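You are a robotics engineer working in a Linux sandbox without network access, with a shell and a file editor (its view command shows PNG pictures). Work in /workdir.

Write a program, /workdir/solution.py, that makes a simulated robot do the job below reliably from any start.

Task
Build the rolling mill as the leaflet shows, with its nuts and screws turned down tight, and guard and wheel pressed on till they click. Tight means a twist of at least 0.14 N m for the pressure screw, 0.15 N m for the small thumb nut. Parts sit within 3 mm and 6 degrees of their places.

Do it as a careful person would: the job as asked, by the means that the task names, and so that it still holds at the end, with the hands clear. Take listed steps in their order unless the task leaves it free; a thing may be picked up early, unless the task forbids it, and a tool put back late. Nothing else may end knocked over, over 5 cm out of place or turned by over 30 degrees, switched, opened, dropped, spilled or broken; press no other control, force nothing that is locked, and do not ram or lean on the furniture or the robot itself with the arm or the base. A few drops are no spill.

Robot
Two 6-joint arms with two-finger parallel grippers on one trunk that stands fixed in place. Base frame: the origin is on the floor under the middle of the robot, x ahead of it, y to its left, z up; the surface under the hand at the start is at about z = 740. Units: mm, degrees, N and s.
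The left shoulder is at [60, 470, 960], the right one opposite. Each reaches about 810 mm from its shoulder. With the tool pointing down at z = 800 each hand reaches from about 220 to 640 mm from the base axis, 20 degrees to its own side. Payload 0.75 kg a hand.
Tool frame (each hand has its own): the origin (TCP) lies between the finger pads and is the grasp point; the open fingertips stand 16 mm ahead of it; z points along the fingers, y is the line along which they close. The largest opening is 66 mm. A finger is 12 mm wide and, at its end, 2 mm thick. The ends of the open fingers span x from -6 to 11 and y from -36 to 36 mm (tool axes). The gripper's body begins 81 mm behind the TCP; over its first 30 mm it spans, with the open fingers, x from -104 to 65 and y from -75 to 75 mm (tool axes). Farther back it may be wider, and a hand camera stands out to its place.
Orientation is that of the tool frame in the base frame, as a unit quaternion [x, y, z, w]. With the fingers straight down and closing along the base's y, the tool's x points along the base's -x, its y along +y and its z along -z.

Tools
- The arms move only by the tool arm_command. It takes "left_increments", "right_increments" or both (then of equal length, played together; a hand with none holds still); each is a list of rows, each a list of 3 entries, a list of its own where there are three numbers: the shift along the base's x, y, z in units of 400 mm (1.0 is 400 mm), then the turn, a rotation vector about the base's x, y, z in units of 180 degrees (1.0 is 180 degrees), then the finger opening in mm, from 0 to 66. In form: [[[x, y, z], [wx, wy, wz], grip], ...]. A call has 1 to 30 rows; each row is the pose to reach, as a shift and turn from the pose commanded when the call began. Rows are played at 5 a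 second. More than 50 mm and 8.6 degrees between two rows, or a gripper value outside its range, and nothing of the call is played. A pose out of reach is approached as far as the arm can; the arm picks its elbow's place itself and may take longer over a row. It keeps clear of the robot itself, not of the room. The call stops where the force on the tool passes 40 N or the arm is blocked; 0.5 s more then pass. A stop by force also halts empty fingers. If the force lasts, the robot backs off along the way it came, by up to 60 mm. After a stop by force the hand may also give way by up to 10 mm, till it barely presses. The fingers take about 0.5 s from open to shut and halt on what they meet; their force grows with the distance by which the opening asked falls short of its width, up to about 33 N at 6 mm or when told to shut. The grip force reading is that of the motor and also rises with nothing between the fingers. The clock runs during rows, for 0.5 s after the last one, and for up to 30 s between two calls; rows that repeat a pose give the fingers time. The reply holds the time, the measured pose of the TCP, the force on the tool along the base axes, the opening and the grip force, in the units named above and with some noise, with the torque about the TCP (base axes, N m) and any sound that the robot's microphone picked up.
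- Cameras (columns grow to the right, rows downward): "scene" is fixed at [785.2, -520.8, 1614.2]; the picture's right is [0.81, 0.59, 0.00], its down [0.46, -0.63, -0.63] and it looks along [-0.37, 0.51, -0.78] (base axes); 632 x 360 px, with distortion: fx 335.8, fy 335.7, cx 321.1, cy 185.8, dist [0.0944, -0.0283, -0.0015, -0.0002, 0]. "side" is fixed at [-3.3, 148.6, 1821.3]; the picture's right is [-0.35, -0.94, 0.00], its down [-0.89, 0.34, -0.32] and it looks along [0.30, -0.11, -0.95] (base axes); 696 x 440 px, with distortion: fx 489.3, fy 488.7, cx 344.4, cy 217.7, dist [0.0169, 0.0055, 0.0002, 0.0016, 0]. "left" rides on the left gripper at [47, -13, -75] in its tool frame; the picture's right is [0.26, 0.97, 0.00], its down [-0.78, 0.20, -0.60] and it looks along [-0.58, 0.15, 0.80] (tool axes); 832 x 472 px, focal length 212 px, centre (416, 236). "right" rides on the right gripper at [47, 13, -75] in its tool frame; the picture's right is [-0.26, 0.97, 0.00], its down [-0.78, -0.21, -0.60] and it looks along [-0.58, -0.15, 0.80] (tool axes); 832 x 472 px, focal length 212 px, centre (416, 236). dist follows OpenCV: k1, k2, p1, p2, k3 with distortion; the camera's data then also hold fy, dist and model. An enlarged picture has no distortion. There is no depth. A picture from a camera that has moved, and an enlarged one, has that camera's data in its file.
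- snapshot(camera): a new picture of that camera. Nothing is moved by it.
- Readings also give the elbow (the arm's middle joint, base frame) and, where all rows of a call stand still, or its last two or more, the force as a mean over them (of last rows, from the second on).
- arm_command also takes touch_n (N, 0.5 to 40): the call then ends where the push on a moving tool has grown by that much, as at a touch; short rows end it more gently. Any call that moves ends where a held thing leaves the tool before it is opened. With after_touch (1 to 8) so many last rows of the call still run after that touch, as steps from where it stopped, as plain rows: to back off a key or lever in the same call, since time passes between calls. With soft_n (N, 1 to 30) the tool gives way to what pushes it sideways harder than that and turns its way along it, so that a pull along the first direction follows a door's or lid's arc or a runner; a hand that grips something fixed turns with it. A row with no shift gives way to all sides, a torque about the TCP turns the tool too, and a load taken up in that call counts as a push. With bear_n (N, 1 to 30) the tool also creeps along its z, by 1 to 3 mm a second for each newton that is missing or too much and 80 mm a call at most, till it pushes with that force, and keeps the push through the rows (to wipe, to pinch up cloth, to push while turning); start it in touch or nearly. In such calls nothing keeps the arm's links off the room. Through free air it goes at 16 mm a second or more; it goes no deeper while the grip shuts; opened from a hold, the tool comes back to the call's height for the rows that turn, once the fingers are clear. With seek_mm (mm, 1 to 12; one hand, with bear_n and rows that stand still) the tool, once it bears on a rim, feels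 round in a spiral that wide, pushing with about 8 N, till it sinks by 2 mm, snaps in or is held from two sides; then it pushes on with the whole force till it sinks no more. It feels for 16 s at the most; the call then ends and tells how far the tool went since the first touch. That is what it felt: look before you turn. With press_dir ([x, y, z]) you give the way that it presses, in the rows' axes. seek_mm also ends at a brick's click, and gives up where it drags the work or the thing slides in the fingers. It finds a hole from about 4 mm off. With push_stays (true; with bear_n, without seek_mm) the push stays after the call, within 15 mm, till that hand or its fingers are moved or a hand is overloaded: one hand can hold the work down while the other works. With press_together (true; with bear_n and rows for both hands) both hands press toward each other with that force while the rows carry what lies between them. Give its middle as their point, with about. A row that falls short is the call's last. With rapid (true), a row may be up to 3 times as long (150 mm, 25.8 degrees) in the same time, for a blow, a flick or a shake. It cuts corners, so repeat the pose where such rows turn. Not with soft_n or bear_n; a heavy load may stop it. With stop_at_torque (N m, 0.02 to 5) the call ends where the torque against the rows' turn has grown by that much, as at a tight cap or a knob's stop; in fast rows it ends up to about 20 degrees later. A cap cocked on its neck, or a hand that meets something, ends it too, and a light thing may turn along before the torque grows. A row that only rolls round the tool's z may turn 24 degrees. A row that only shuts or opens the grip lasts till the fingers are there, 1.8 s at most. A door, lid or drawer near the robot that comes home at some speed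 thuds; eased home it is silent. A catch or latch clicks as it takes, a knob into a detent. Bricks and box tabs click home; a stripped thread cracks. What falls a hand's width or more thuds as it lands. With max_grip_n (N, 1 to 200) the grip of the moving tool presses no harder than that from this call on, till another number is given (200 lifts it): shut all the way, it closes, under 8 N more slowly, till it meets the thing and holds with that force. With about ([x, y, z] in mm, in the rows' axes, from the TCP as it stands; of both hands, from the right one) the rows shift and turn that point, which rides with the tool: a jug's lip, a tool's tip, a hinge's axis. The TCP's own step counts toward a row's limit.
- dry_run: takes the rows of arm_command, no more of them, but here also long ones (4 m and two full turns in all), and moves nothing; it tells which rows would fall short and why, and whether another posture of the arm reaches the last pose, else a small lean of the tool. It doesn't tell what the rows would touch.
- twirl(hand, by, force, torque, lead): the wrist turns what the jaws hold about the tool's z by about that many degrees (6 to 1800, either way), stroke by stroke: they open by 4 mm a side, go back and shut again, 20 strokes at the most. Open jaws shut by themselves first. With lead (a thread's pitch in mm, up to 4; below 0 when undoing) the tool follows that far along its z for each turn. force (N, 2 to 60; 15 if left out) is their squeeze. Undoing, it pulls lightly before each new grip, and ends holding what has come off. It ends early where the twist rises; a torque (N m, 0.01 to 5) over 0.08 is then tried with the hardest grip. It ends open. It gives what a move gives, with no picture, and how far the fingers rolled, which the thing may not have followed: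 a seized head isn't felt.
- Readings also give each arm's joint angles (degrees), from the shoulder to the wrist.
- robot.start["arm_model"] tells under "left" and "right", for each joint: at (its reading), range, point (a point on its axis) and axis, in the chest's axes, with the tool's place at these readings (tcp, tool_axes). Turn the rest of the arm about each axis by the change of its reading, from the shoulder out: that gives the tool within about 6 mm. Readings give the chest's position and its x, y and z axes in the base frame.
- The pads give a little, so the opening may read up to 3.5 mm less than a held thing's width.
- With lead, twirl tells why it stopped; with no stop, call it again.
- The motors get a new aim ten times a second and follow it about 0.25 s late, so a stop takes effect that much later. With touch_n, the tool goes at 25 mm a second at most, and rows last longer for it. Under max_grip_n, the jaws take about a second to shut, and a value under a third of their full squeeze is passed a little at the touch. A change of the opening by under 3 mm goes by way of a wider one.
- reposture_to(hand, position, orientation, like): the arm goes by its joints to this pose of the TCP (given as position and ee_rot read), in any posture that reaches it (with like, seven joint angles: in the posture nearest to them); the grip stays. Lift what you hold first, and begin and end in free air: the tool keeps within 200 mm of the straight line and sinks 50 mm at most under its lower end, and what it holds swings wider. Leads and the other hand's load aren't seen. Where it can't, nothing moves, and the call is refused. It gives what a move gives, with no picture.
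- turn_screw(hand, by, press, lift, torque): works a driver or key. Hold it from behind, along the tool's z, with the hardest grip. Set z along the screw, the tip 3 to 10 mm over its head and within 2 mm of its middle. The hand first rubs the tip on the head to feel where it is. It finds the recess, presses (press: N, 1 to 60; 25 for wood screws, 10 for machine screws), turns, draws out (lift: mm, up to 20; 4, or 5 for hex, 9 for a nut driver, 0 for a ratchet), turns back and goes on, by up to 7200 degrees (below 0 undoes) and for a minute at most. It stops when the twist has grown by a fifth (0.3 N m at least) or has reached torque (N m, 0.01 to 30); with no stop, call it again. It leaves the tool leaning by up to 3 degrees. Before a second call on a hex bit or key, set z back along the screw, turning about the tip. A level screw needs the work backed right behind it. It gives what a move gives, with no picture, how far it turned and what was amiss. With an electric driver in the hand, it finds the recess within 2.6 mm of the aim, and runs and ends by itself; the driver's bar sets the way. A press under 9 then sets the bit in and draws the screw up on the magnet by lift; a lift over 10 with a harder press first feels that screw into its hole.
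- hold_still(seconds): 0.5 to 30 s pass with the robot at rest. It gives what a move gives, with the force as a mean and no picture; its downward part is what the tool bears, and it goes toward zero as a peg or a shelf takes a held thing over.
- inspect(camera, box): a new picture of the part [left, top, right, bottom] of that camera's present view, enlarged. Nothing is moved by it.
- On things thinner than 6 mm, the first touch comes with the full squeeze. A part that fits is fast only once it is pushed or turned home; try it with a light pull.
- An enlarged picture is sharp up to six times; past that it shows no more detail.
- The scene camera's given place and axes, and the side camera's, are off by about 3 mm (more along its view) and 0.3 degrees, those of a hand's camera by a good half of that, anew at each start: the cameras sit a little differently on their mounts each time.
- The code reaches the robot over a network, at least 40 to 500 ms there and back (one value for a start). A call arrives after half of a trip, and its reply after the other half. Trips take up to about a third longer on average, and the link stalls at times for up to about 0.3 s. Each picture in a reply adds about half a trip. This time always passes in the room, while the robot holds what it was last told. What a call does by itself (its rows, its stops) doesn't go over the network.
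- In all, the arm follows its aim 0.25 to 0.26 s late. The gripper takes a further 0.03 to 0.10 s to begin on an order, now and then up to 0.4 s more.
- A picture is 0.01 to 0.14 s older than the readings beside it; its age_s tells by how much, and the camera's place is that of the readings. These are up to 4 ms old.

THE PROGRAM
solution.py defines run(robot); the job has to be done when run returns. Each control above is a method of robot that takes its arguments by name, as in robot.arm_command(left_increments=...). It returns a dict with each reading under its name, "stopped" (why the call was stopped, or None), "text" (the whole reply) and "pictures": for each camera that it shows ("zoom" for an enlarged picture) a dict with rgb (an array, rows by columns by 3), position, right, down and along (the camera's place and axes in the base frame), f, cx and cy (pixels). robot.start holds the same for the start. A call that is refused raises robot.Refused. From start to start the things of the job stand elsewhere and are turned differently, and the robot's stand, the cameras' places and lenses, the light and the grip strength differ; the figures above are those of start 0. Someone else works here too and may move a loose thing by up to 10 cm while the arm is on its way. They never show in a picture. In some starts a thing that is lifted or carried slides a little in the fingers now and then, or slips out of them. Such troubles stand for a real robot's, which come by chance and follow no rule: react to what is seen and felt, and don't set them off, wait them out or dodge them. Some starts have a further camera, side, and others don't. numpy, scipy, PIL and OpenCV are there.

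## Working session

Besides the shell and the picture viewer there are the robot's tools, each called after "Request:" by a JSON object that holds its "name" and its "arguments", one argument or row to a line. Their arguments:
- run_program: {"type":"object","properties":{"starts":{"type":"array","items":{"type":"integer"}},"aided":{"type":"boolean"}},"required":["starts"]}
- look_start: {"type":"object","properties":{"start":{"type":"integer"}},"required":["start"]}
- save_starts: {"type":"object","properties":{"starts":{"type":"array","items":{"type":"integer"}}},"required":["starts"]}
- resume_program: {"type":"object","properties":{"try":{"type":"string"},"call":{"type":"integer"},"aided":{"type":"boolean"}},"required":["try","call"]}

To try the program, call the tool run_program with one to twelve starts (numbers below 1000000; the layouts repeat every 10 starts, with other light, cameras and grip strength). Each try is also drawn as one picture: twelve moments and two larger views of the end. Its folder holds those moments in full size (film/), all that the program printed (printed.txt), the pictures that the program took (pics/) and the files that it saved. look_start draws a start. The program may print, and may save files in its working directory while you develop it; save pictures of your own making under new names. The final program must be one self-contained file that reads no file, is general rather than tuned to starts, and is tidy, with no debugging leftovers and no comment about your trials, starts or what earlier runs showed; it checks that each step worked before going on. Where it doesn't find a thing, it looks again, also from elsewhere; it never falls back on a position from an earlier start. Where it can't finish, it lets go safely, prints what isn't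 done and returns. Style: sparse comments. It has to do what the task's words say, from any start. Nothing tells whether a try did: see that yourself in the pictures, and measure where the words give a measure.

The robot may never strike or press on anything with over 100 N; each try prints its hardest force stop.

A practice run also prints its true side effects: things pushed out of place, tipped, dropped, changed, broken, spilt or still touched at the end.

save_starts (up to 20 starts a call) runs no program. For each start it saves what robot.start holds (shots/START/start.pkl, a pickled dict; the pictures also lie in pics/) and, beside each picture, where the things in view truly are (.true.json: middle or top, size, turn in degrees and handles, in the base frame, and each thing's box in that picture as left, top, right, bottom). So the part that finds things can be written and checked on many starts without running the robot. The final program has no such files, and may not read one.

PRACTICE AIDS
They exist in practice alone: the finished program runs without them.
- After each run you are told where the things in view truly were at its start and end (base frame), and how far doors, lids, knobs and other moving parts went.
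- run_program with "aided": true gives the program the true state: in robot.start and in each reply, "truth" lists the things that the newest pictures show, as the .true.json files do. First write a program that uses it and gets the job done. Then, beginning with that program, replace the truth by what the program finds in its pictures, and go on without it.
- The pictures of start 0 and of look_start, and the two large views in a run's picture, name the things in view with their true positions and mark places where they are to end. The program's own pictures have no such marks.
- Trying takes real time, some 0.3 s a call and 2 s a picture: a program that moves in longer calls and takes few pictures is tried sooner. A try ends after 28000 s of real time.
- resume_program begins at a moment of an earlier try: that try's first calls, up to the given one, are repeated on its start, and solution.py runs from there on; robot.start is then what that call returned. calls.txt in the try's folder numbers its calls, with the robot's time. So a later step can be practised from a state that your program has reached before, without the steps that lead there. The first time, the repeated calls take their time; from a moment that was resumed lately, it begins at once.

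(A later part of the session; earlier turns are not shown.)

```bash
cd /workdir; d=$(ls -d runs/* | tail -1); ls $d/pics | grep png | tr '\n' ' '; grep -av "^right_\|^chest\|^left_[ej]" $d/log.txt | tail -n +9 | sed 's/  */ /g' | cut -c1-210
```

```text
000_left.png 000_right.png 000_scene.png 000_side.png 005_zoom.png 006_right.png 009_zoom.png 010_right.png 013_zoom.png 014_zoom.png 016_zoom.png 017_zoom.png 020_zoom.png 106_left.png 107_zoom.png r t 22.6 at [ 298.48 -378.18 1055.04] err [-1.52 1.82 5.04] [ 1.19 -0.34 0.43] qe [-0.28 -0.67 -0.39 1. 0.33 -0.74] F [-8.7 -1.3 -7.4] [0.19, -0.26, -0.01] gap 66.0
l far t 25.6 at [417.49 90.96 939.84] err [-2.51 0.96 -0.16] [-0.22 -0.02 -0.64] qe [ 0.08 -0.75 1.34 0.13 -0.76 -0.57] F [-13.3 15. -4.3] [-0.34, -0.16, -0.07] gap 65.5
l re t 28.2 at [418.98 89.85 899.61] err [-1.02 -0.15 -0.39] [-0.16 -0.27 0.22] qe [ 0.13 -0.36 0.72 -0.09 -0.66 0.36] F [0.2 0.2 5.1] [0.27, 0.17, -0.03] gap 65.5
l re t 30.6 at [419.09 89.61 900.08] err [-0.91 -0.39 0.08] [-0.19 0.29 -0.15] qe [-0.03 -0.03 0.04 0.35 0.05 -0.25] F [-1.3 1.9 4.4] [0.23, 0.1, 0.01] gap 65.5
l re t 33.1 at [420.07 90.66 898.49] err [ 0.07 0.66 -1.51] [ 0.17 -0.16 -0.25] qe [ 0.03 -0.02 0.32 -0.23 -0.29 -0.17] F [-3.3 3.6 1.5] [-0.24, -0.19, -0.06] gap 65.5
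l re t 35.5 at [420.97 90.44 901.31] err [0.97 0.44 1.31] [ 0.05 -0.04 0.18] qe [-0.09 0.02 -0.3 -0.06 0.28 0.11] F [-3.3 3.6 2.9] [0.11, 0.03, -0.04] gap 65.5
l wait t 36.8 at [420.87 90.44 901. ] err [0.87 0.44 1. ] [ 0.16 -0.04 0.18] qe [-0.05 0.09 -0.36 -0.14 0.36 0.16] F [-1.9 2.9 3.2] [0.11, -0.03, -0.03] gap 65.5
l wait t 38.0 at [420.47 90.34 900.8 ] err [0.47 0.34 0.8 ] [ 0.17 -0.03 0.19] qe [-0.01 0.06 -0.26 -0.14 0.3 0.2 ] F [0.1 0. 2.9] [0.15, 0.06, -0.03] gap 65.5
l down t 38.8 at [420.58 89.86 898.4 ] err [0.63 1.63 4.24] [-0.21 -0.64 -0.11] qe [-0.05 -0.86 0.71 -0.33 -0.45 -0.09] F [ 1.2 -1.5 5.2] [0.3, 0.24, -0.01] gap 65.5
l down t 39.8 at [420.79 89.88 894.9 ] err [0.84 1.65 4.73] [-0.21 -0.65 -0.09] qe [-0.07 -0.86 0.61 -0.33 -0.35 -0.08] F [ 1.7 -1.8 5. ] [0.31, 0.26, -0.02] gap 65.5
l down t 40.6 at [420.1 90.09 890.11] err [0.15 1.86 3.95] [-0.21 -0.54 -0.06] qe [-0.06 -0.9 0.85 -0.25 -0.46 -0.05] F [ 2.5 -1. 5.5] [0.32, 0.24, -0.04] gap 65.5
l t 41.8 at [418.96 91.27 925.86] err [ -0.99 3.03 -20.31] [1.43 1.16 0.05] qe [-0.1 1.37 1.51 -0.14 -1.04 -0.04] F [-1.9 2.5 -6.1] [-0.2, -0.3, -0.02] gap 65.5
l plain t 43.2 at [417.94 92.33 890.43] err [-2.06 2.33 -9.57] [0.73 0.55 0.24] qe [ 0.03 0.5 0.98 -0.11 -0.58 0.29] F [ 9.5 -11.5 1. ] [0.2, 0.31, 0.06] gap 65.5
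l int t 44.2 at [418.95 91.23 893.92] err [-1.05 1.23 -6.08] [ 0.61 0.43 -0.13] qe [ 0.03 0.52 0.26 -0.11 -0.04 -0.07] F [-4.5 4.2 -5. ] [-0.23, -0.35, -0.01] gap 65.5
l int t 45.3 at [419.67 89.93 896.64] err [-0.33 -0.07 -3.36] [ 0.27 0.31 -0.14] qe [ 0.02 0.45 -0.14 0.04 0.1 -0.13] F [ 7.3 -7. -1.9] [0.23, 0.35, 0.01] gap 65.5
l int t 46.3 at [419.78 89.93 897.15] err [-0.22 -0.07 -2.85] [ 0.15 0.3 -0.14] qe [-0.02 0.37 -0.1 0.12 0.05 -0.19] F [-0.6 0.3 -7.1] [-0.34, -0.2, 0.05] gap 65.5
l int t 47.3 at [420.39 89.42 901.85] err [ 0.39 -0.58 1.85] [-0.19 0.07 0.07] qe [-0.06 -0. -0.36 0.18 0.27 -0.02] F [ 11. -13.7 -1.3] [0.26, 0.24, 0.01] gap 65.5
l int t 48.4 at [420.4 89.34 901.33] err [ 0.4 -0.66 1.33] [-0.29 -0.16 0.08] qe [-0.01 -0.15 0.01 0.08 -0.18 0.05] F [ 15. -16.3 0. ] [0.25, 0.34, 0.04] gap 65.5
l t 49.5 at [421.83 88.89 946.51] err [ -1.05 1.34 -23.68] [ 1.48 1.52 -0.03] qe [-0.05 1.74 1.46 0.09 -1.08 -0.08] F [ 0.9 -0.6 -7.1] [-0.28, -0.15, -0.01] gap 65.5
l far t 51.9 at [375.78 300.43 834.78] err [-4.22 0.43 -5.22] [ 0.77 1. -0.29] qe [ 0.37 0.73 0.17 -0.27 0.35 0.26] F [10.5 -6.1 -4.4] [0.12, 0.33, 0.01] gap 65.5
l re t 54.4 at [378.26 299.59 803.67] err [-1.74 -0.41 3.67] [-0.04 -0.58 0.28] qe [ 0.32 -0.95 0.65 -0.36 -0.23 0.87] F [-0.9 1. 4.5] [0.04, 0.04, -0.01] gap 65.5
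l re t 57.0 at [380.01 299.85 799.62] err [ 0.01 -0.15 -0.38] [-0.14 0.09 -0.19] qe [-0.07 0.07 -0.02 0.24 -0.04 -0.44] F [-0.3 1.5 5.2] [-0.05, -0.05, -0.01] gap 65.5
l re t 59.5 at [380.97 300.29 800.58] err [0.97 0.29 0.58] [ 0.07 -0.2 0.14] qe [-0.02 -0.05 -0.07 -0.23 -0.02 0.29] F [ 1.8 -0.1 5.1] [0.14, 0.06, -0.08] gap 65.5
l re t 61.9 at [379.66 299.95 800.2 ] err [-0.34 -0.05 0.2 ] [0.12 0.06 0.03] qe [ 0.07 -0.02 -0.03 -0.11 0.15 0.19] F [ 2.4 -1.3 5.1] [0.23, 0.27, -0.06] gap 65.5
l wait t 63.1 at [379.37 300.15 799.9 ] err [-0.63 0.15 -0.1 ] [0.12 0.05 0.03] qe [ 0.07 -0.02 0.07 -0.12 0.06 0.19] F [ 2.5 -1.2 4.7] [0.21, 0.22, -0.1] gap 65.5
l wait t 64.5 at [379.17 300.03 799.71] err [-0.83 0.03 -0.29] [0.09 0.16 0.03] qe [0.06 0.03 0.03 0. 0.12 0.09] F [ 1. -0.2 4.6] [0.14, 0.19, -0.06] gap 65.5
l down t 65.3 at [379.2 299.8 796.01] err [0.01 0.66 6.45] [-0.01 -0.86 0.04] qe [ 0.13 -1.33 0.57 -0.59 -0.01 0.6 ] F [0.8 0. 5.9] [0.19, 0.33, -0.1] gap 65.5
l down t 66.2 at [379.55 299.87 792.21] err [0.35 0.73 6.65] [-0.1 -0.91 0.06] qe [ 0.06 -1.37 0.58 -0.5 -0.07 0.49] F [ 0.4 -0.6 5.1] [0.2, 0.32, -0.03] gap 65.5
l down t 67.1 at [379.68 299.54 788.41] err [0.48 0.4 6.85] [-0.08 -0.92 0.07] qe [ 0.1 -1.37 0.53 -0.54 -0.01 0.59] F [ 3.1 -1.2 5.4] [0.21, 0.29, -0.02] gap 65.5
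l t 68.1 at [372.17 302.88 831.94] err [-7.02 3.73 -9.61] [0.8 1.09 0.05] qe [ 0.11 0.76 1.25 -0.24 -0.67 0.31] F [-0.7 -0.5 -7.6] [-0.14, -0.29, -0.02] gap 65.5
l plain t 69.5 at [379.72 300.55 807.65] err [-0.28 0.55 7.65] [ 0.01 -0.79 0.37] qe [ 0.15 -1.48 0.47 -0.56 0.31 0.94] F [ 2.3 -1.3 5.6] [0.17, 0.34, 0.07] gap 65.5
l int t 70.5 at [377.57 300.67 798.2 ] err [-2.43 0.67 -1.8 ] [ 0.13 0.05 -0.18] qe [ 0.14 -0.02 0.54 -0.14 -0.42 0.07] F [-2.3 0.4 4.1] [0.25, 0.28, -0.02] gap 65.5
l int t 71.6 at [378.68 300.48 798.2 ] err [-1.32 0.48 -1.8 ] [ 0.13 0.05 -0.18] qe [ 0.08 0.12 0.29 -0.14 -0.31 0.01] F [-10.8 4.9 2.3] [-0.13, -0.35, -0.02] gap 65.5
l int t 72.6 at [380.67 299.77 799.39] err [ 0.67 -0.23 -0.61] [ 0.12 0.05 -0.19] qe [ 0.03 0.23 -0.23 -0.12 0.11 -0.08] F [-10. 5.2 3. ] [-0.15, -0.36, -0.04] gap 65.5
l int t 73.7 at [380.76 299.5 799.46] err [ 0.76 -0.5 -0.54] [-0.47 0.35 0.14] qe [-0.3 0.24 -0.28 0.85 0.13 -0.79] F [-2.6 2.1 2.5] [0.01, -0.07, 0.07] gap 65.5
l int t 74.7 at [381.05 300.18 799.38] err [ 1.05 0.18 -0.62] [ 0.26 -0.02 0.14] qe [ 0.03 0.25 -0.27 -0.35 0.13 0.43] F [0. 0.3 2.2] [-0.1, -0.04, 0.04] gap 65.5
l t 76.4 at [379.34 300.69 926.63] err [ -3.17 1.6 -10.42] [0.89 1.05 0.1 ] qe [ 0.17 0.99 0.87 -0.32 -0.51 0.4 ] F [ 1.2 0.2 -8.6] [-0.18, -0.24, 0.02] gap 65.5
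l far t 79.0 at [449.05 34.95 937.84] err [-0.95 4.95 -2.16] [-0.06 0.8 0.11] qe [-0.5 -0.54 1.19 0.93 -0.19 -0.64] F [-10.1 12.7 -0.3] [0.4, 0.19, 0.04] gap 65.5
l re t 81.5 at [448.89 30.03 898.9 ] err [-1.11 0.03 -1.1 ] [-0.8 0.63 -0.24] qe [-0.31 -0.19 0.59 1.54 -0.61 -1.12] F [ 2.5 -1.6 4.9] [0.34, 0.19, -0.02] gap 65.5
l re t 83.9 at [449.89 29.69 899.22] err [-0.11 -0.31 -0.78] [0.17 0.05 0.09] qe [ 0.07 0.17 -0.19 -0.17 0.18 0.23] F [-2.8 4.7 1.9] [-0.04, -0.13, -0.04] gap 65.5
l re t 86.4 at [449.8 29.92 899.59] err [-0.2 -0.08 -0.41] [ 0.21 -0.24 -0.01] qe [ 0.13 0.02 0.06 -0.46 -0.06 0.3 ] F [-3.8 4.3 2.9] [-0.15, -0.18, -0.12] gap 65.5
l re t 88.8 at [449.68 29.16 900.24] err [-0.32 -0.84 0.24] [0.1 0.19 0.04] qe [ 0.07 0.18 -0.43 0.05 0.45 0.08] F [-1.6 2.6 3.5] [0.09, -0.03, -0.05] gap 65.5
l wait t 90.0 at [449.59 29.26 899.84] err [-0.41 -0.74 -0.16] [0.1 0.19 0.05] qe [ 0.07 0.18 -0.34 0.05 0.37 0.09] F [-1.9 3. 3. ] [0.07, -0.06, -0.02] gap 65.5
l wait t 91.3 at [449.38 28.95 899.65] err [-0.62 -1.05 -0.35] [0.14 0.3 0.03] qe [ 0.09 0.26 -0.49 0.12 0.53 0.07] F [-2.8 2.4 2.6] [0.09, -0.04, 0.0] gap 65.5
l down t 92.2 at [449.41 28.89 897.54] err [-0.05 0.14 3.17] [-0.32 0.22 -0.26] qe [-0.18 -0.3 -0.09 0.73 0.26 -0.75] F [ 2.5 -1.6 5. ] [0.35, 0.22, -0.01] gap 65.5
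l down t 93.0 at [449.26 29.13 894.06] err [-0.2 0.37 3.68] [-0.42 0.25 -0.25] qe [-0.22 -0.43 0.05 0.87 0.2 -0.84] F [ 2.6 -2.2 5.6] [0.31, 0.27, 0.0] gap 65.5
l down t 94.1 at [448.5 29.77 889.47] err [-0.96 1.01 3.09] [-0.37 0.35 -0.23] qe [-0.21 -0.53 0.33 0.91 0.12 -0.84] F [-0.1 -0.3 4.8] [0.21, 0.21, 0.0] gap 65.5
l t 95.2 at [446.55 31.32 919.42] err [ -2.91 2.57 -26.96] [ 1.5 2.2 -0.51] qe [-0.27 2.01 1.07 1.14 -0.55 -1.08] F [ 0. -1.6 -8.2] [-0.17, -0.23, 0.03] gap 65.5
l plain t 96.6 at [448.39 30.41 899.32] err [-1.61 0.41 -0.68] [-0.09 0.64 -0.01] qe [-0.09 -0.04 0.1 0.74 0.29 -0.37] F [ 4.1 -4.8 3.1] [0.34, 0.2, -0.01] gap 65.5
l int t 97.7 at [450.11 30.77 899.77] err [ 0.11 0.77 -0.23] [-0.02 0.08 -0.2 ] qe [-0.13 -0.07 0.16 0.27 -0.07 -0.45] F [ 1.2 -1.7 2.9] [0.33, 0.21, 0.04] gap 65.5
l int t 98.7 at [450.46 30.3 899.58] err [ 0.46 0.3 -0.42] [-0.31 -0.06 -0.22] qe [-0.16 -0.11 0.35 0.4 -0.52 -0.53] F [ 2.1 -1.5 3.1] [0.28, 0.18, -0.03] gap 65.5
l int t 99.8 at [450.58 30.99 900.52] err [0.58 0.99 0.52] [ 0.1 -0.05 0.2 ] qe [-0.05 -0.08 0.02 -0.21 0.11 0.23] F [-8.7 11.5 0. ] [-0.17, -0.02, -0.02] gap 65.5
l int t 100.9 at [449.97 30.2 900.29] err [-0.03 0.2 0.29] [ 0.22 -0.06 0.26] qe [ 0.1 0.02 -0.13 -0.43 0.26 0.53] F [-5. 6. 2.2] [0.22, 0.26, 0.03] gap 65.5
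l int t 101.9 at [450.09 30.01 900.19] err [0.09 0.01 0.19] [ 0.21 -0.24 -0.01] qe [ 0.1 0. -0.03 -0.43 0.04 0.24] F [-3.2 5. 3.3] [0.36, 0.18, 0.06] gap 65.5
l t 103.0 at [448.4 29.89 923.16] err [ -2.07 2.57 -27.39] [ 1.44 1.99 -0.2 ] qe [-0.25 2. 1.21 0.83 -0.85 -0.63] F [ 0.9 -0.7 -6.6] [-0.22, -0.21, -0.01] gap 65.5
l t 105.6 at [387.12 93.17 898. ] err [ -1.17 -0.46 -17. ] [ 1.4 0.56 -0.68] qe [ 0.34 1.86 0.16 -0.51 -0.59 -0.21] F [ 11.7 -15.4 -2.1] [-0.23, -0.31, -0.03] gap 39.5
l t 108.0 at [387.2 93.1 828.72] err [-1.1 -0.52 3.72] [-0.09 -0.65 -0.07] qe [ 0.31 -0.71 0.52 -0.49 -0.31 0.46] F [ 2.1 -3. 5.1] [0.33, 0.21, 0.04] gap 39.5
l g t 109.1 at [387.71 95.03 824.2 ] err [-0.59 1.41 -0.8 ] [-0.07 0.14 -0.07] qe [-0.12 -0.16 0.47 0.17 -0.27 -0.27] F [-4.5 3.9 3.9] [0.28, 0.17, 0.02] gap 39.5
l shut t 110.9 at [388.06 93.25 824.21] err [-1.31 -0.92 2.93] [-0.48 -0.66 -0.13] qe [ 0.25 -0.8 0.87 -0.2 -0.86 0.2 ] F [-6.7 5.6 1.8] [-0.13, -0.3, 0.05] gap 16.0
clock: 110.9
left_position: [388.0, 91.9, 824.9]
left_ft_force: [-6.7, 5.6, 1.8]
left_mean force: [-4.97, 4.05, 1.97]
left_torque: [-0.13, -0.3, 0.05]
left_finger_gap: 16.0
left_gripper_force: 33.0
left joints allow a turn about the tool's z of: [230.0, -110.0]
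l lift t 112.2 at [387.96 93.34 824.33] err [-1.41 -0.83 -2.96] [-0.5 -0.55 -0.25] qe [ 0.22 -0.25 1.1 -0.09 -1.58 -0. ] F [-3.6 1.6 -5. ] [-0.34, -0.46, -0.02] gap 16.0
l lift t 113.4 at [387.85 93.42 824.43] err [-1.53 -0.75 -8.85] [-0.4 -0.42 -0.26] qe [ 0.21 0.35 1.24 -0.05 -2.16 -0.04] F [ -3. 2.3 -13. ] [-0.4, -0.59, 0.03] gap 16.0
l lift t 114.7 at [386.25 95.55 824.83] err [ -3.12 1.38 -14.45] [ 0.35 0.13 -0.17] qe [ 0.22 0.93 1.35 -0.15 -1.93 0.1 ] F [ -5.7 5.4 -18. ] [-0.64, -0.67, -0.02] gap 16.0
l lift t 115.9 at [384.88 97.29 825.15] err [ -4.49 3.12 -20.13] [ 0.87 0.64 -0.19] qe [ 0.19 1.47 1.56 -0.1 -1.94 0.03] F [ -5.7 3.9 -21.2] [-0.69, -0.68, 0.0] gap 16.0
l lift t 117.1 at [383.09 99.22 825.85] err [ -6.29 5.05 -25.43] [ 1.62 1.18 -0.21] qe [ 0.23 2.01 1.7 -0.19 -1.7 0.09] F [ -6.3 7.1 -23.9] [-0.83, -0.43, -0.04] gap 16.0
l lift t 118.4 at [382.76 99.98 827.07] err [ -6.62 5.81 -30.22] [ 1.82 1.44 -0.23] qe [ 0.18 2.43 1.93 -0.13 -2.03 -0.01] F [ -3.5 5.1 -26. ] [-0.76, -0.49, 0.0] gap 16.0
l lift t 119.6 at [382.1 100.34 829.16] err [ -7.27 6.17 -34.12] [ 2.25 1.72 -0.26] qe [ 0.24 2.9 1.88 -0.2 -1.96 0.05] F [ -1.5 1.6 -27.2] [-0.74, -0.47, -0.03] gap 16.0
l lift t 120.8 at [381.96 100. 832.07] err [ -7.41 5.83 -37.22] [ 2.56 1.99 -0.29] qe [ 0.28 3.39 1.64 -0.2 -1.79 0.05] F [ -0.1 0.6 -29.2] [-0.72, -0.47, -0.06] gap 16.0
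clock: 122.5
left_position: [382.4, 98.8, 833.1]
left_ft_force: [0.7, -0.6, -29.4]
left_mean force: [-0.38, -0.56, -29.2]
left_torque: [-0.64, -0.43, -0.04]
left_finger_gap: 16.0
left_gripper_force: 32.8
l lower t 125.1 at [382.96 102.95 826.31] err [-6.41 8.78 5.03] [ 1.65 0.83 -0.42] qe [ 0.08 -1.27 1.33 -0.53 1.73 -0.1 ] F [-6.5 9.2 21.2] [0.42, 0.56, -0.14] gap 16.0
l drag t 126.4 at [382.89 103.09 826.2 ] err [-1.48 8.92 4.91] [ 1.36 0.45 -0.29] qe [-0.32 -1. 0.82 -0.63 1.49 -0.31] F [-1.8 6.1 20. ] [0.31, 0.61, -0.15] gap 16.0
l drag t 127.6 at [382.63 103.17 826.15] err [3.25 9. 4.86] [ 0.99 -0.29 -0.25] qe [-0.62 -0.93 0.69 -0.98 0.8 -0.41] F [ 4.6 3.4 16.6] [0.21, 0.61, -0.18] gap 16.0
l drag t 128.8 at [382.45 103.03 826.11] err [8.07 8.86 4.83] [ 0.81 -0.77 -0.23] qe [-0.93 -0.64 0.14 -1.27 0.61 -0.57] F [ 9.2 -0.2 13.7] [0.12, 0.53, -0.21] gap 16.0
l drag t 130.1 at [382.09 103.1 826.08] err [12.72 8.93 4.79] [ 0.43 -1.39 -0.19] qe [-1.27 -0.55 -0.01 -1.53 -0.01 -0.73] F [15. -3.6 10.3] [0.1, 0.51, -0.18] gap 16.0
l drag t 131.3 at [381.92 103.79 825.92] err [17.55 9.62 4.63] [ 0.18 -2.11 -0.05] qe [-1.6 -0.5 -0.07 -1.98 -0.65 -0.68] F [22.1 -9.4 7.6] [0.24, 0.43, -0.21] gap 16.0
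l drag t 132.8 at [381.54 103.75 825.88] err [22.17 9.58 4.6 ] [ 0.01 -2.59 0.09] qe [-1.92 -0.26 -0.51 -2.3 -0.89 -0.7 ] F [ 28.1 -12.5 5.1] [0.44, 0.26, -0.24] gap 16.0
l drag t 134.0 at [381.09 103.6 825.87] err [26.72 9.43 4.59] [-0.4 -2.99 0.23] qe [-2.32 -0.09 -0.8 -2.36 -1.32 -0.91] F [ 32.2 -14.4 2.9] [0.43, 0.25, -0.21] gap 16.0
l drag t 135.2 at [377.4 103.79 825.68] err [28.02 9.62 4.39] [-0.48 -2.99 1.17] qe [-2.49 -0.02 -0.9 -2.35 -1.34 -0.13] F [ 33.6 -15.8 3.5] [0.45, 0.19, 0.03] gap 16.0
l open t 137.1 at [377.61 103.9 825.39] err [28.24 9.73 4.1 ] [-0.59 -3.01 1.17] qe [-2.54 -0.04 -0.8 -2.28 -1.52 -0.21] F [ 3.8 -5.1 1.6] [0.3, 0.16, 0.03] gap 40.0
l t 138.5 at [347.09 97.88 902.53] err [ -2.28 3.7 -18.76] [ 1.06 -2.14 1.39] qe [ 0.94 0.02 3.75 -2.47 -4.18 3.13] F [ 0.8 0.5 -7.2] [-0.25, -0.22, -0.06] gap 40.0
```

```bash
cd /workdir && ls src tools runs && wc -l src/* tools/*
```

```text
runs:
002_start1
003_start0
004_start0
005_start0
006_start15
006_start5
007_start5

src:
exp2.py
explore_base.py

tools:
an_fric.py
an_fric2.py
cal15.pkl
cal5.pkl
cal_an.py
cal_fit.py
cal_nl.py
fit_a.py
fit_frame.py
frame_poses.pkl
io_.py
mont.py
pfit.py
    46 src/exp2.py
    76 src/explore_base.py
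    10 tools/an_fric.py
    25 tools/an_fric2.py
    63 tools/cal15.pkl
    55 tools/cal5.pkl
    38 tools/cal_an.py
    12 tools/cal_fit.py
    26 tools/cal_nl.py
    48 tools/fit_a.py
    25 tools/fit_frame.py
    25 tools/frame_poses.pkl
    10 tools/io_.py
    18 tools/mont.py
   129 tools/pfit.py
   606 total
```

```bash
cd /workdir && cat tools/pfit.py && cat tools/io_.py && cat tools/mont.py
```

```text
"""offline parametric model fit"""
import numpy as np, cv2
from scipy.spatial.transform import Rotation as Rot
from io_ import *
class Sh:
    def __init__(s): s.sol=[]; s.seg=[]; s.crease=[]; s.rods=[]
    def hull(s,A,B,edges=True):
        A,B=np.array(A,float),np.array(B,float); c=(A.mean(0)+B.mean(0))/2; n=len(A); pl=[]
        for tri in [A[[0,1,2]],B[[0,1,2]]]+[np.array([A[i],A[(i+1)%n],B[i]]) for i in range(n)]:
            v=np.cross(tri[1]-tri[0],tri[2]-tri[0]); v/=np.linalg.norm(v)+1e-12
            if v@(c-tri[0])>0: v=-v
            pl.append(np.r_[v,v@tri[0]])
        s.sol.append(np.array(pl))
        if edges:
            for i in range(n):
                for a,b in ((A[i],A[(i+1)%n]),(B[i],B[(i+1)%n]),(A[i],B[i])): s.seg.append((a,b)); s.crease.append(True)
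    def box(s,x0,x1,y0,y1,z0,z1,ix=0,iy=0,edges=True):
        x0,x1=sorted((x0,x1)); y0,y1=sorted((y0,y1))
        s.hull([(x0,y0,z0),(x1,y0,z0),(x1,y1,z0),(x0,y1,z0)],[(x0+ix,y0+iy,z1),(x1-ix,y0+iy,z1),(x1-ix,y1-iy,z1),(x0+ix,y1-iy,z1)],edges)
    def circ(s,c,ax,r,n=32,a0=0,a1=360):
        t=np.radians(np.linspace(a0,a1,n+1)); e=np.eye(3)
        return np.array(c,float)+r*(np.cos(t)[:,None]*e[(ax+1)%3]+np.sin(t)[:,None]*e[(ax+2)%3])
    def line(s,P):
        for a,b in zip(P[:-1],P[1:]): s.seg.append((np.array(a,float),np.array(b,float))); s.crease.append(False)
    def ring(s,c,ax,r,**k): s.line(s.circ(c,ax,r,**k))
    def rod(s,c,ax,h0,h1,r,rings=(1,1),r1=None):
        e=np.eye(3)[ax]; a,b=np.array(c)+e*h0,np.array(c)+e*h1; r1=r if r1 is None else r1
        s.hull(s.circ(a,ax,r,16)[:-1],s.circ(b,ax,r1,16)[:-1],False)
        if r1==r: s.rods.append((a,b,r))
        if rings[0]: s.ring(a,ax,r)
        if rings[1]: s.ring(b,ax,r1)
    def inside(s,P):
        return np.any([(P@p[:,:3].T-p[:,3]).max(-1)<0 for p in s.sol],0)
    def hidden(s,P,C,eps=.08):
        h=np.zeros(len(P),bool)
        for p in s.sol:
            a=p[:,:3]@C-p[:,3]+eps; b=P@p[:,:3].T-p[:,3]+eps
            with np.errstate(all='ignore'): t=a/(a-b)
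            tin=np.where((a>0)&(b<=0),t,0).max(1); tout=np.where((a<=0)&(b>0),t,1).min(1)
            h|=~((a>0)&(b>0)).any(1)&(tin<tout)
        return h
    def segs(s,C):
        S=list(s.seg)
        for a,b,r in s.rods:
            ax=(b-a)/np.linalg.norm(b-a); v=C-a; v=v-ax*(v@ax); d=np.linalg.norm(v); v/=d; k=min(r/d,1)
            for sg in(1,-1):
                o=r*(k*v+sg*np.sqrt(1-k*k)*np.cross(ax,v)); S.append((a+o,b+o))
        return np.array(S)
    def sample(s,C,step):
        S=s.segs(C); L=np.linalg.norm(S[:,1]-S[:,0],axis=1); n=np.maximum(1,np.round(L/step)).astype(int)
        i=np.repeat(np.arange(len(S)),n); t=np.concatenate([(np.arange(k)+.5)/k for k in n])
        D=(S[i,1]-S[i,0]); P=S[i,0]+D*t[:,None]; D/=np.linalg.norm(D,axis=1)[:,None]+1e-9
        cr=np.r_[s.crease,np.zeros(len(S)-len(s.crease),bool)].astype(bool)[i]
        u=np.cross(D,[.31,.53,.79]); u/=np.linalg.norm(u,axis=1)[:,None]+1e-9; v=np.cross(D,u); a=np.arange(24)*np.pi/12
        cnt=s.inside(P[:,None]+.2*(np.cos(a)[None,:,None]*u[:,None]+np.sin(a)[None,:,None]*v[:,None])).sum(1)
        ok=~(cr&((cnt==12)|(cnt==24)))&~s.hidden(P,C)
        return i[ok],t[ok],D[ok]
def px(p,Q): return np.stack([p['cx']-.5+p['f']*Q[:,0]/Q[:,2],p['cy']-.5+p['f']*Q[:,1]/Q[:,2]],1)
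def peaks(img,u,n,L,K=4):
    s=np.arange(-L-1,L+2); t=np.c_[-n[:,1],n[:,0]]; prof=0
    for o in(-1.5,0,1.5):
        G=(u+o*t)[:,None]+s[None,:,None]*n[:,None]
        prof=prof+cv2.remap(img,G[...,0].astype('f4'),G[...,1].astype('f4'),cv2.INTER_LINEAR,borderMode=cv2.BORDER_REPLICATE)/3
    g=np.linalg.norm(prof[:,2:]-prof[:,:-2],axis=2); a,b,c=g[:,:-2],g[:,1:-1],g[:,2:]
    pk=np.where((b>a)&(b>=c),b,0); k=np.argsort(-pk,1)[:,:K]; T=lambda x:np.take_along_axis(x,k,1)
    off=k-L+1+np.clip(.5*(T(a)-T(c))/(T(a)-2*T(b)+T(c)-1e-9),-.5,.5)
    return off,T(pk)
def relpose(p,R,T):
    M=np.array([p['right'],p['down'],p['along']]); U,_,V=np.linalg.svd(M); M=U@V
    return [M@R,M@(np.array(T)-p['position'])]
def prep(p):
    if 'img' not in p: p['img']=cv2.GaussianBlur(np.sqrt(p['rgb'].astype('f4')+5)*16,(0,0),.8)
    return p['img']
def shift_search(sh,p,pose,rng,step=1.5,rots=(0,)):
    img=prep(p); gx=cv2.Sobel(img,-1,1,0)/4; gy=cv2.Sobel(img,-1,0,1)/4; maps=[]
    for a in np.arange(8)*np.pi/8:
        g=np.linalg.norm(gx*np.cos(a)+gy*np.sin(a),axis=2); o=np.linalg.norm(-gx*np.sin(a)+gy*np.cos(a),axis=2)
        g=np.maximum(g-o,0); g=g/(g+10); maps.append(np.pad(cv2.GaussianBlur(cv2.dilate(g.astype('f4'),np.ones((5,5))),(0,0),2),rng+2))
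    best=(-1,)
    for rot in rots:
        R,T=pose; R=R@Rot.from_euler('z',rot,degrees=True).as_matrix(); C=-R.T@T; i,t,D=sh.sample(C,step); S=sh.segs(C); P=S[i,0]+(S[i,1]-S[i,0])*t[:,None]
        u=px(p,P@R.T+T); d=px(p,(P+D*.1)@R.T+T)-u; b=np.round((np.arctan2(d[:,1],d[:,0])+np.pi/2)/(np.pi/8)).astype(int)%8
        H,W=img.shape[:2]; acc=0
        for (x,y),k in zip(np.round(u).astype(int),b):
            if 0<=x<W and 0<=y<H: acc=acc+maps[k][y+2:y+2+2*rng+1:2,x+2:x+2+2*rng+1:2]
        acc=acc/len(u); y,x=np.unravel_index(acc.argmax(),acc.shape)
        if acc.max()>best[0]: best=(acc.max(),R,u.mean(0),np.array([2*x-rng,2*y-rng]))
    _,R,m,s=best; ray=lambda u:np.r_[(u-[p['cx'],p['cy']])/p['f'],1]
    Q=Rot.align_vectors([ray(m+s)],[ray(m)])[0].as_matrix()
    return [Q@R,Q@pose[1]]
def fit(make,par,free,views,poses,sched,step=1.0,prior=2.0):
    par=dict(par); p0=dict(par); nf=len(free)
    for L,sig,usepar in sched:
        sh=make(**par); alt=[make(**{**par,k:par[k]+.01}) for k in free] if usepar else []
        data=[]
        for p,(R,T) in zip(views,poses):
            C=-R.T@T; i,t,D=sh.sample(C,step); pt=lambda s:(lambda S:S[i,0]+(S[i,1]-S[i,0])*t[:,None])(s.segs(C))
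            P=pt(sh); Q=P@R.T+T; u=px(p,Q); d=px(p,(P+D*.1)@R.T+T)-u; d/=np.linalg.norm(d,axis=1)[:,None]+1e-9; n=np.c_[d[:,1],-d[:,0]]
            H,W=p['rgb'].shape[:2]; ok=(u[:,0]>3)&(u[:,0]<W-4)&(u[:,1]>3)&(u[:,1]<H-4)
            g=p['f']/Q[:,2:]*np.c_[n,-(n*Q[:,:2]).sum(1)/Q[:,2]]
            J=np.zeros((len(P),nf+6*len(views))); k=nf+6*len(data); J[:,k:k+3]=np.cross(Q-T,g)/50; J[:,k+3:k+6]=g
            for j,a in enumerate(alt): J[:,j]=(g*((pt(a)-P)@R.T)).sum(1)/.01
            data.append((J[ok],*peaks(prep(p),u[ok],n[ok],L)))
        J,off,st=[np.concatenate(x) for x in zip(*data)]; x=np.zeros(J.shape[1]); st=st**2/(st**2+36)
        for s in np.geomspace(max(L/2,sig),sig,8):
            r=off-(J@x)[:,None]; w=st*np.exp(-r*r/2/s/s); w/=w.sum(1,keepdims=True)+.2
            W=w.sum(1); lam=np.r_[np.full(nf,1/prior**2),np.full(6*len(views),.02)]*s*s*4
            A=J.T@(J*W[:,None])+np.diag(lam); b=J.T@(w*off).sum(1); b[:nf]+=lam[:nf]*[(p0[k]-par[k])*usepar for k in free] if nf else 0
            x=np.linalg.solve(A,b)
        for j,k in enumerate(free): par[k]+=x[j]
        for v,po in enumerate(poses):
            e=x[nf+6*v:nf+6*v+6]; po[0]=Rot.from_rotvec(e[:3]/50).as_matrix()@po[0]; po[1]=po[1]+e[3:]
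    sd=np.sqrt(np.diag(np.linalg.inv(A)))[:nf]
    print(' '.join(f'{k}={par[k]:.2f}'+('?' if s>.3 else '') for k,s in zip(free,sd)),'inl',round(W.mean(),2),'rms',round(np.sqrt((w*r*r).sum()/w.sum()),2))
    return par
def draw(sh,p,pose,step=1.0,crop=True,gamma=.8):
    R,T=pose; C=-R.T@T; i,t,D=sh.sample(C,step); S=sh.segs(C); P=S[i,0]+(S[i,1]-S[i,0])*t[:,None]; u=px(p,P@R.T+T)
    im=((p['rgb'][:,:,::-1]/255.)**gamma*255).astype('u1'); im=cv2.resize(im,None,fx=2,fy=2,interpolation=cv2.INTER_CUBIC); u=u*2+.5
    for x,y in u: cv2.circle(im,(int(x*16),int(y*16)),16,(0,255,0),-1,cv2.LINE_AA,4)
    if crop:
        c=(u.min(0)+u.max(0))/2; h=np.ptp(u,axis=0).max()/2+20
        im=cv2.warpAffine(im,np.array([[1,0,h-c[0]],[0,1,h-c[1]]]),(int(2*h),int(2*h)))
    return im
def Rz(d): return Rot.from_euler('z',d,degrees=True).as_matrix()
def Rx(d): return Rot.from_euler('x',d,degrees=True).as_matrix()
def Ry(d): return Rot.from_euler('y',d,degrees=True).as_matrix()
def camerr(p,pose,R,T):
    M=np.array([p['right'],p['down'],p['along']]); Mt=pose[0]@R.T; C=np.array(T)-Mt.T@pose[1]
    return (C-p['position']).round(1),Rot.from_matrix(Mt.T@M).as_rotvec(degrees=True).round(2)
import json, glob, cv2, numpy as np
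def rundir(run): return glob.glob(f'/workdir/runs/{int(run):03d}_*')[0]
def load(run,n):
    f=glob.glob(f'{rundir(run)}/pics/{n:03d}_*.png')[0]
    p=json.load(open(f[:-4]+'.json'))
    p={k:(np.array(v) if isinstance(v,list) else v) for k,v in p.items()}
    p['rgb']=cv2.imread(f)[:,:,::-1].copy(); return p
def back(p,uv,z):
    d=p['along']+p['right']*(uv[0]-p['cx'])/p['f']+p['down']*(uv[1]-p['cy'])/p['f']
    return p['position']+d*(z-p['position'][2])/d[2]
import sys, cv2, numpy as np, glob, os
def mont(files, out, cols=2, w=832, gamma=1.0):
    ims=[]
    for f in files:
        im=cv2.imread(f) if isinstance(f,str) else f
        im=cv2.resize(im,(w,int(im.shape[0]*w/im.shape[1])),interpolation=cv2.INTER_AREA if w<im.shape[1] else cv2.INTER_CUBIC)
        if gamma!=1: im=((im/255.)**gamma*255).astype(np.uint8)
        if isinstance(f,str): cv2.putText(im,os.path.basename(f)[:-4],(4,14),0,0.5,(0,255,255),1)
        ims.append(im)
    h=max(i.shape[0] for i in ims); rows=-(-len(ims)//cols)
    M=np.zeros((rows*h,cols*w,3),np.uint8)
    for k,i in enumerate(ims): M[k//cols*h:k//cols*h+i.shape[0],k%cols*w:k%cols*w+w]=i
    cv2.imwrite(out,M)
if __name__=='__main__':
    run,cols,w=sys.argv[1],int(sys.argv[2]),int(sys.argv[3])
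    d=glob.glob(f'/workdir/runs/{int(run):03d}_*')[0]
    fs=[glob.glob(f'{d}/pics/{int(n):03d}_*.png')[0] for n in sys.argv[4:]]
    mont(fs,'/workdir/pics/m.png',cols,w,float(os.environ.get('G',1)))
```

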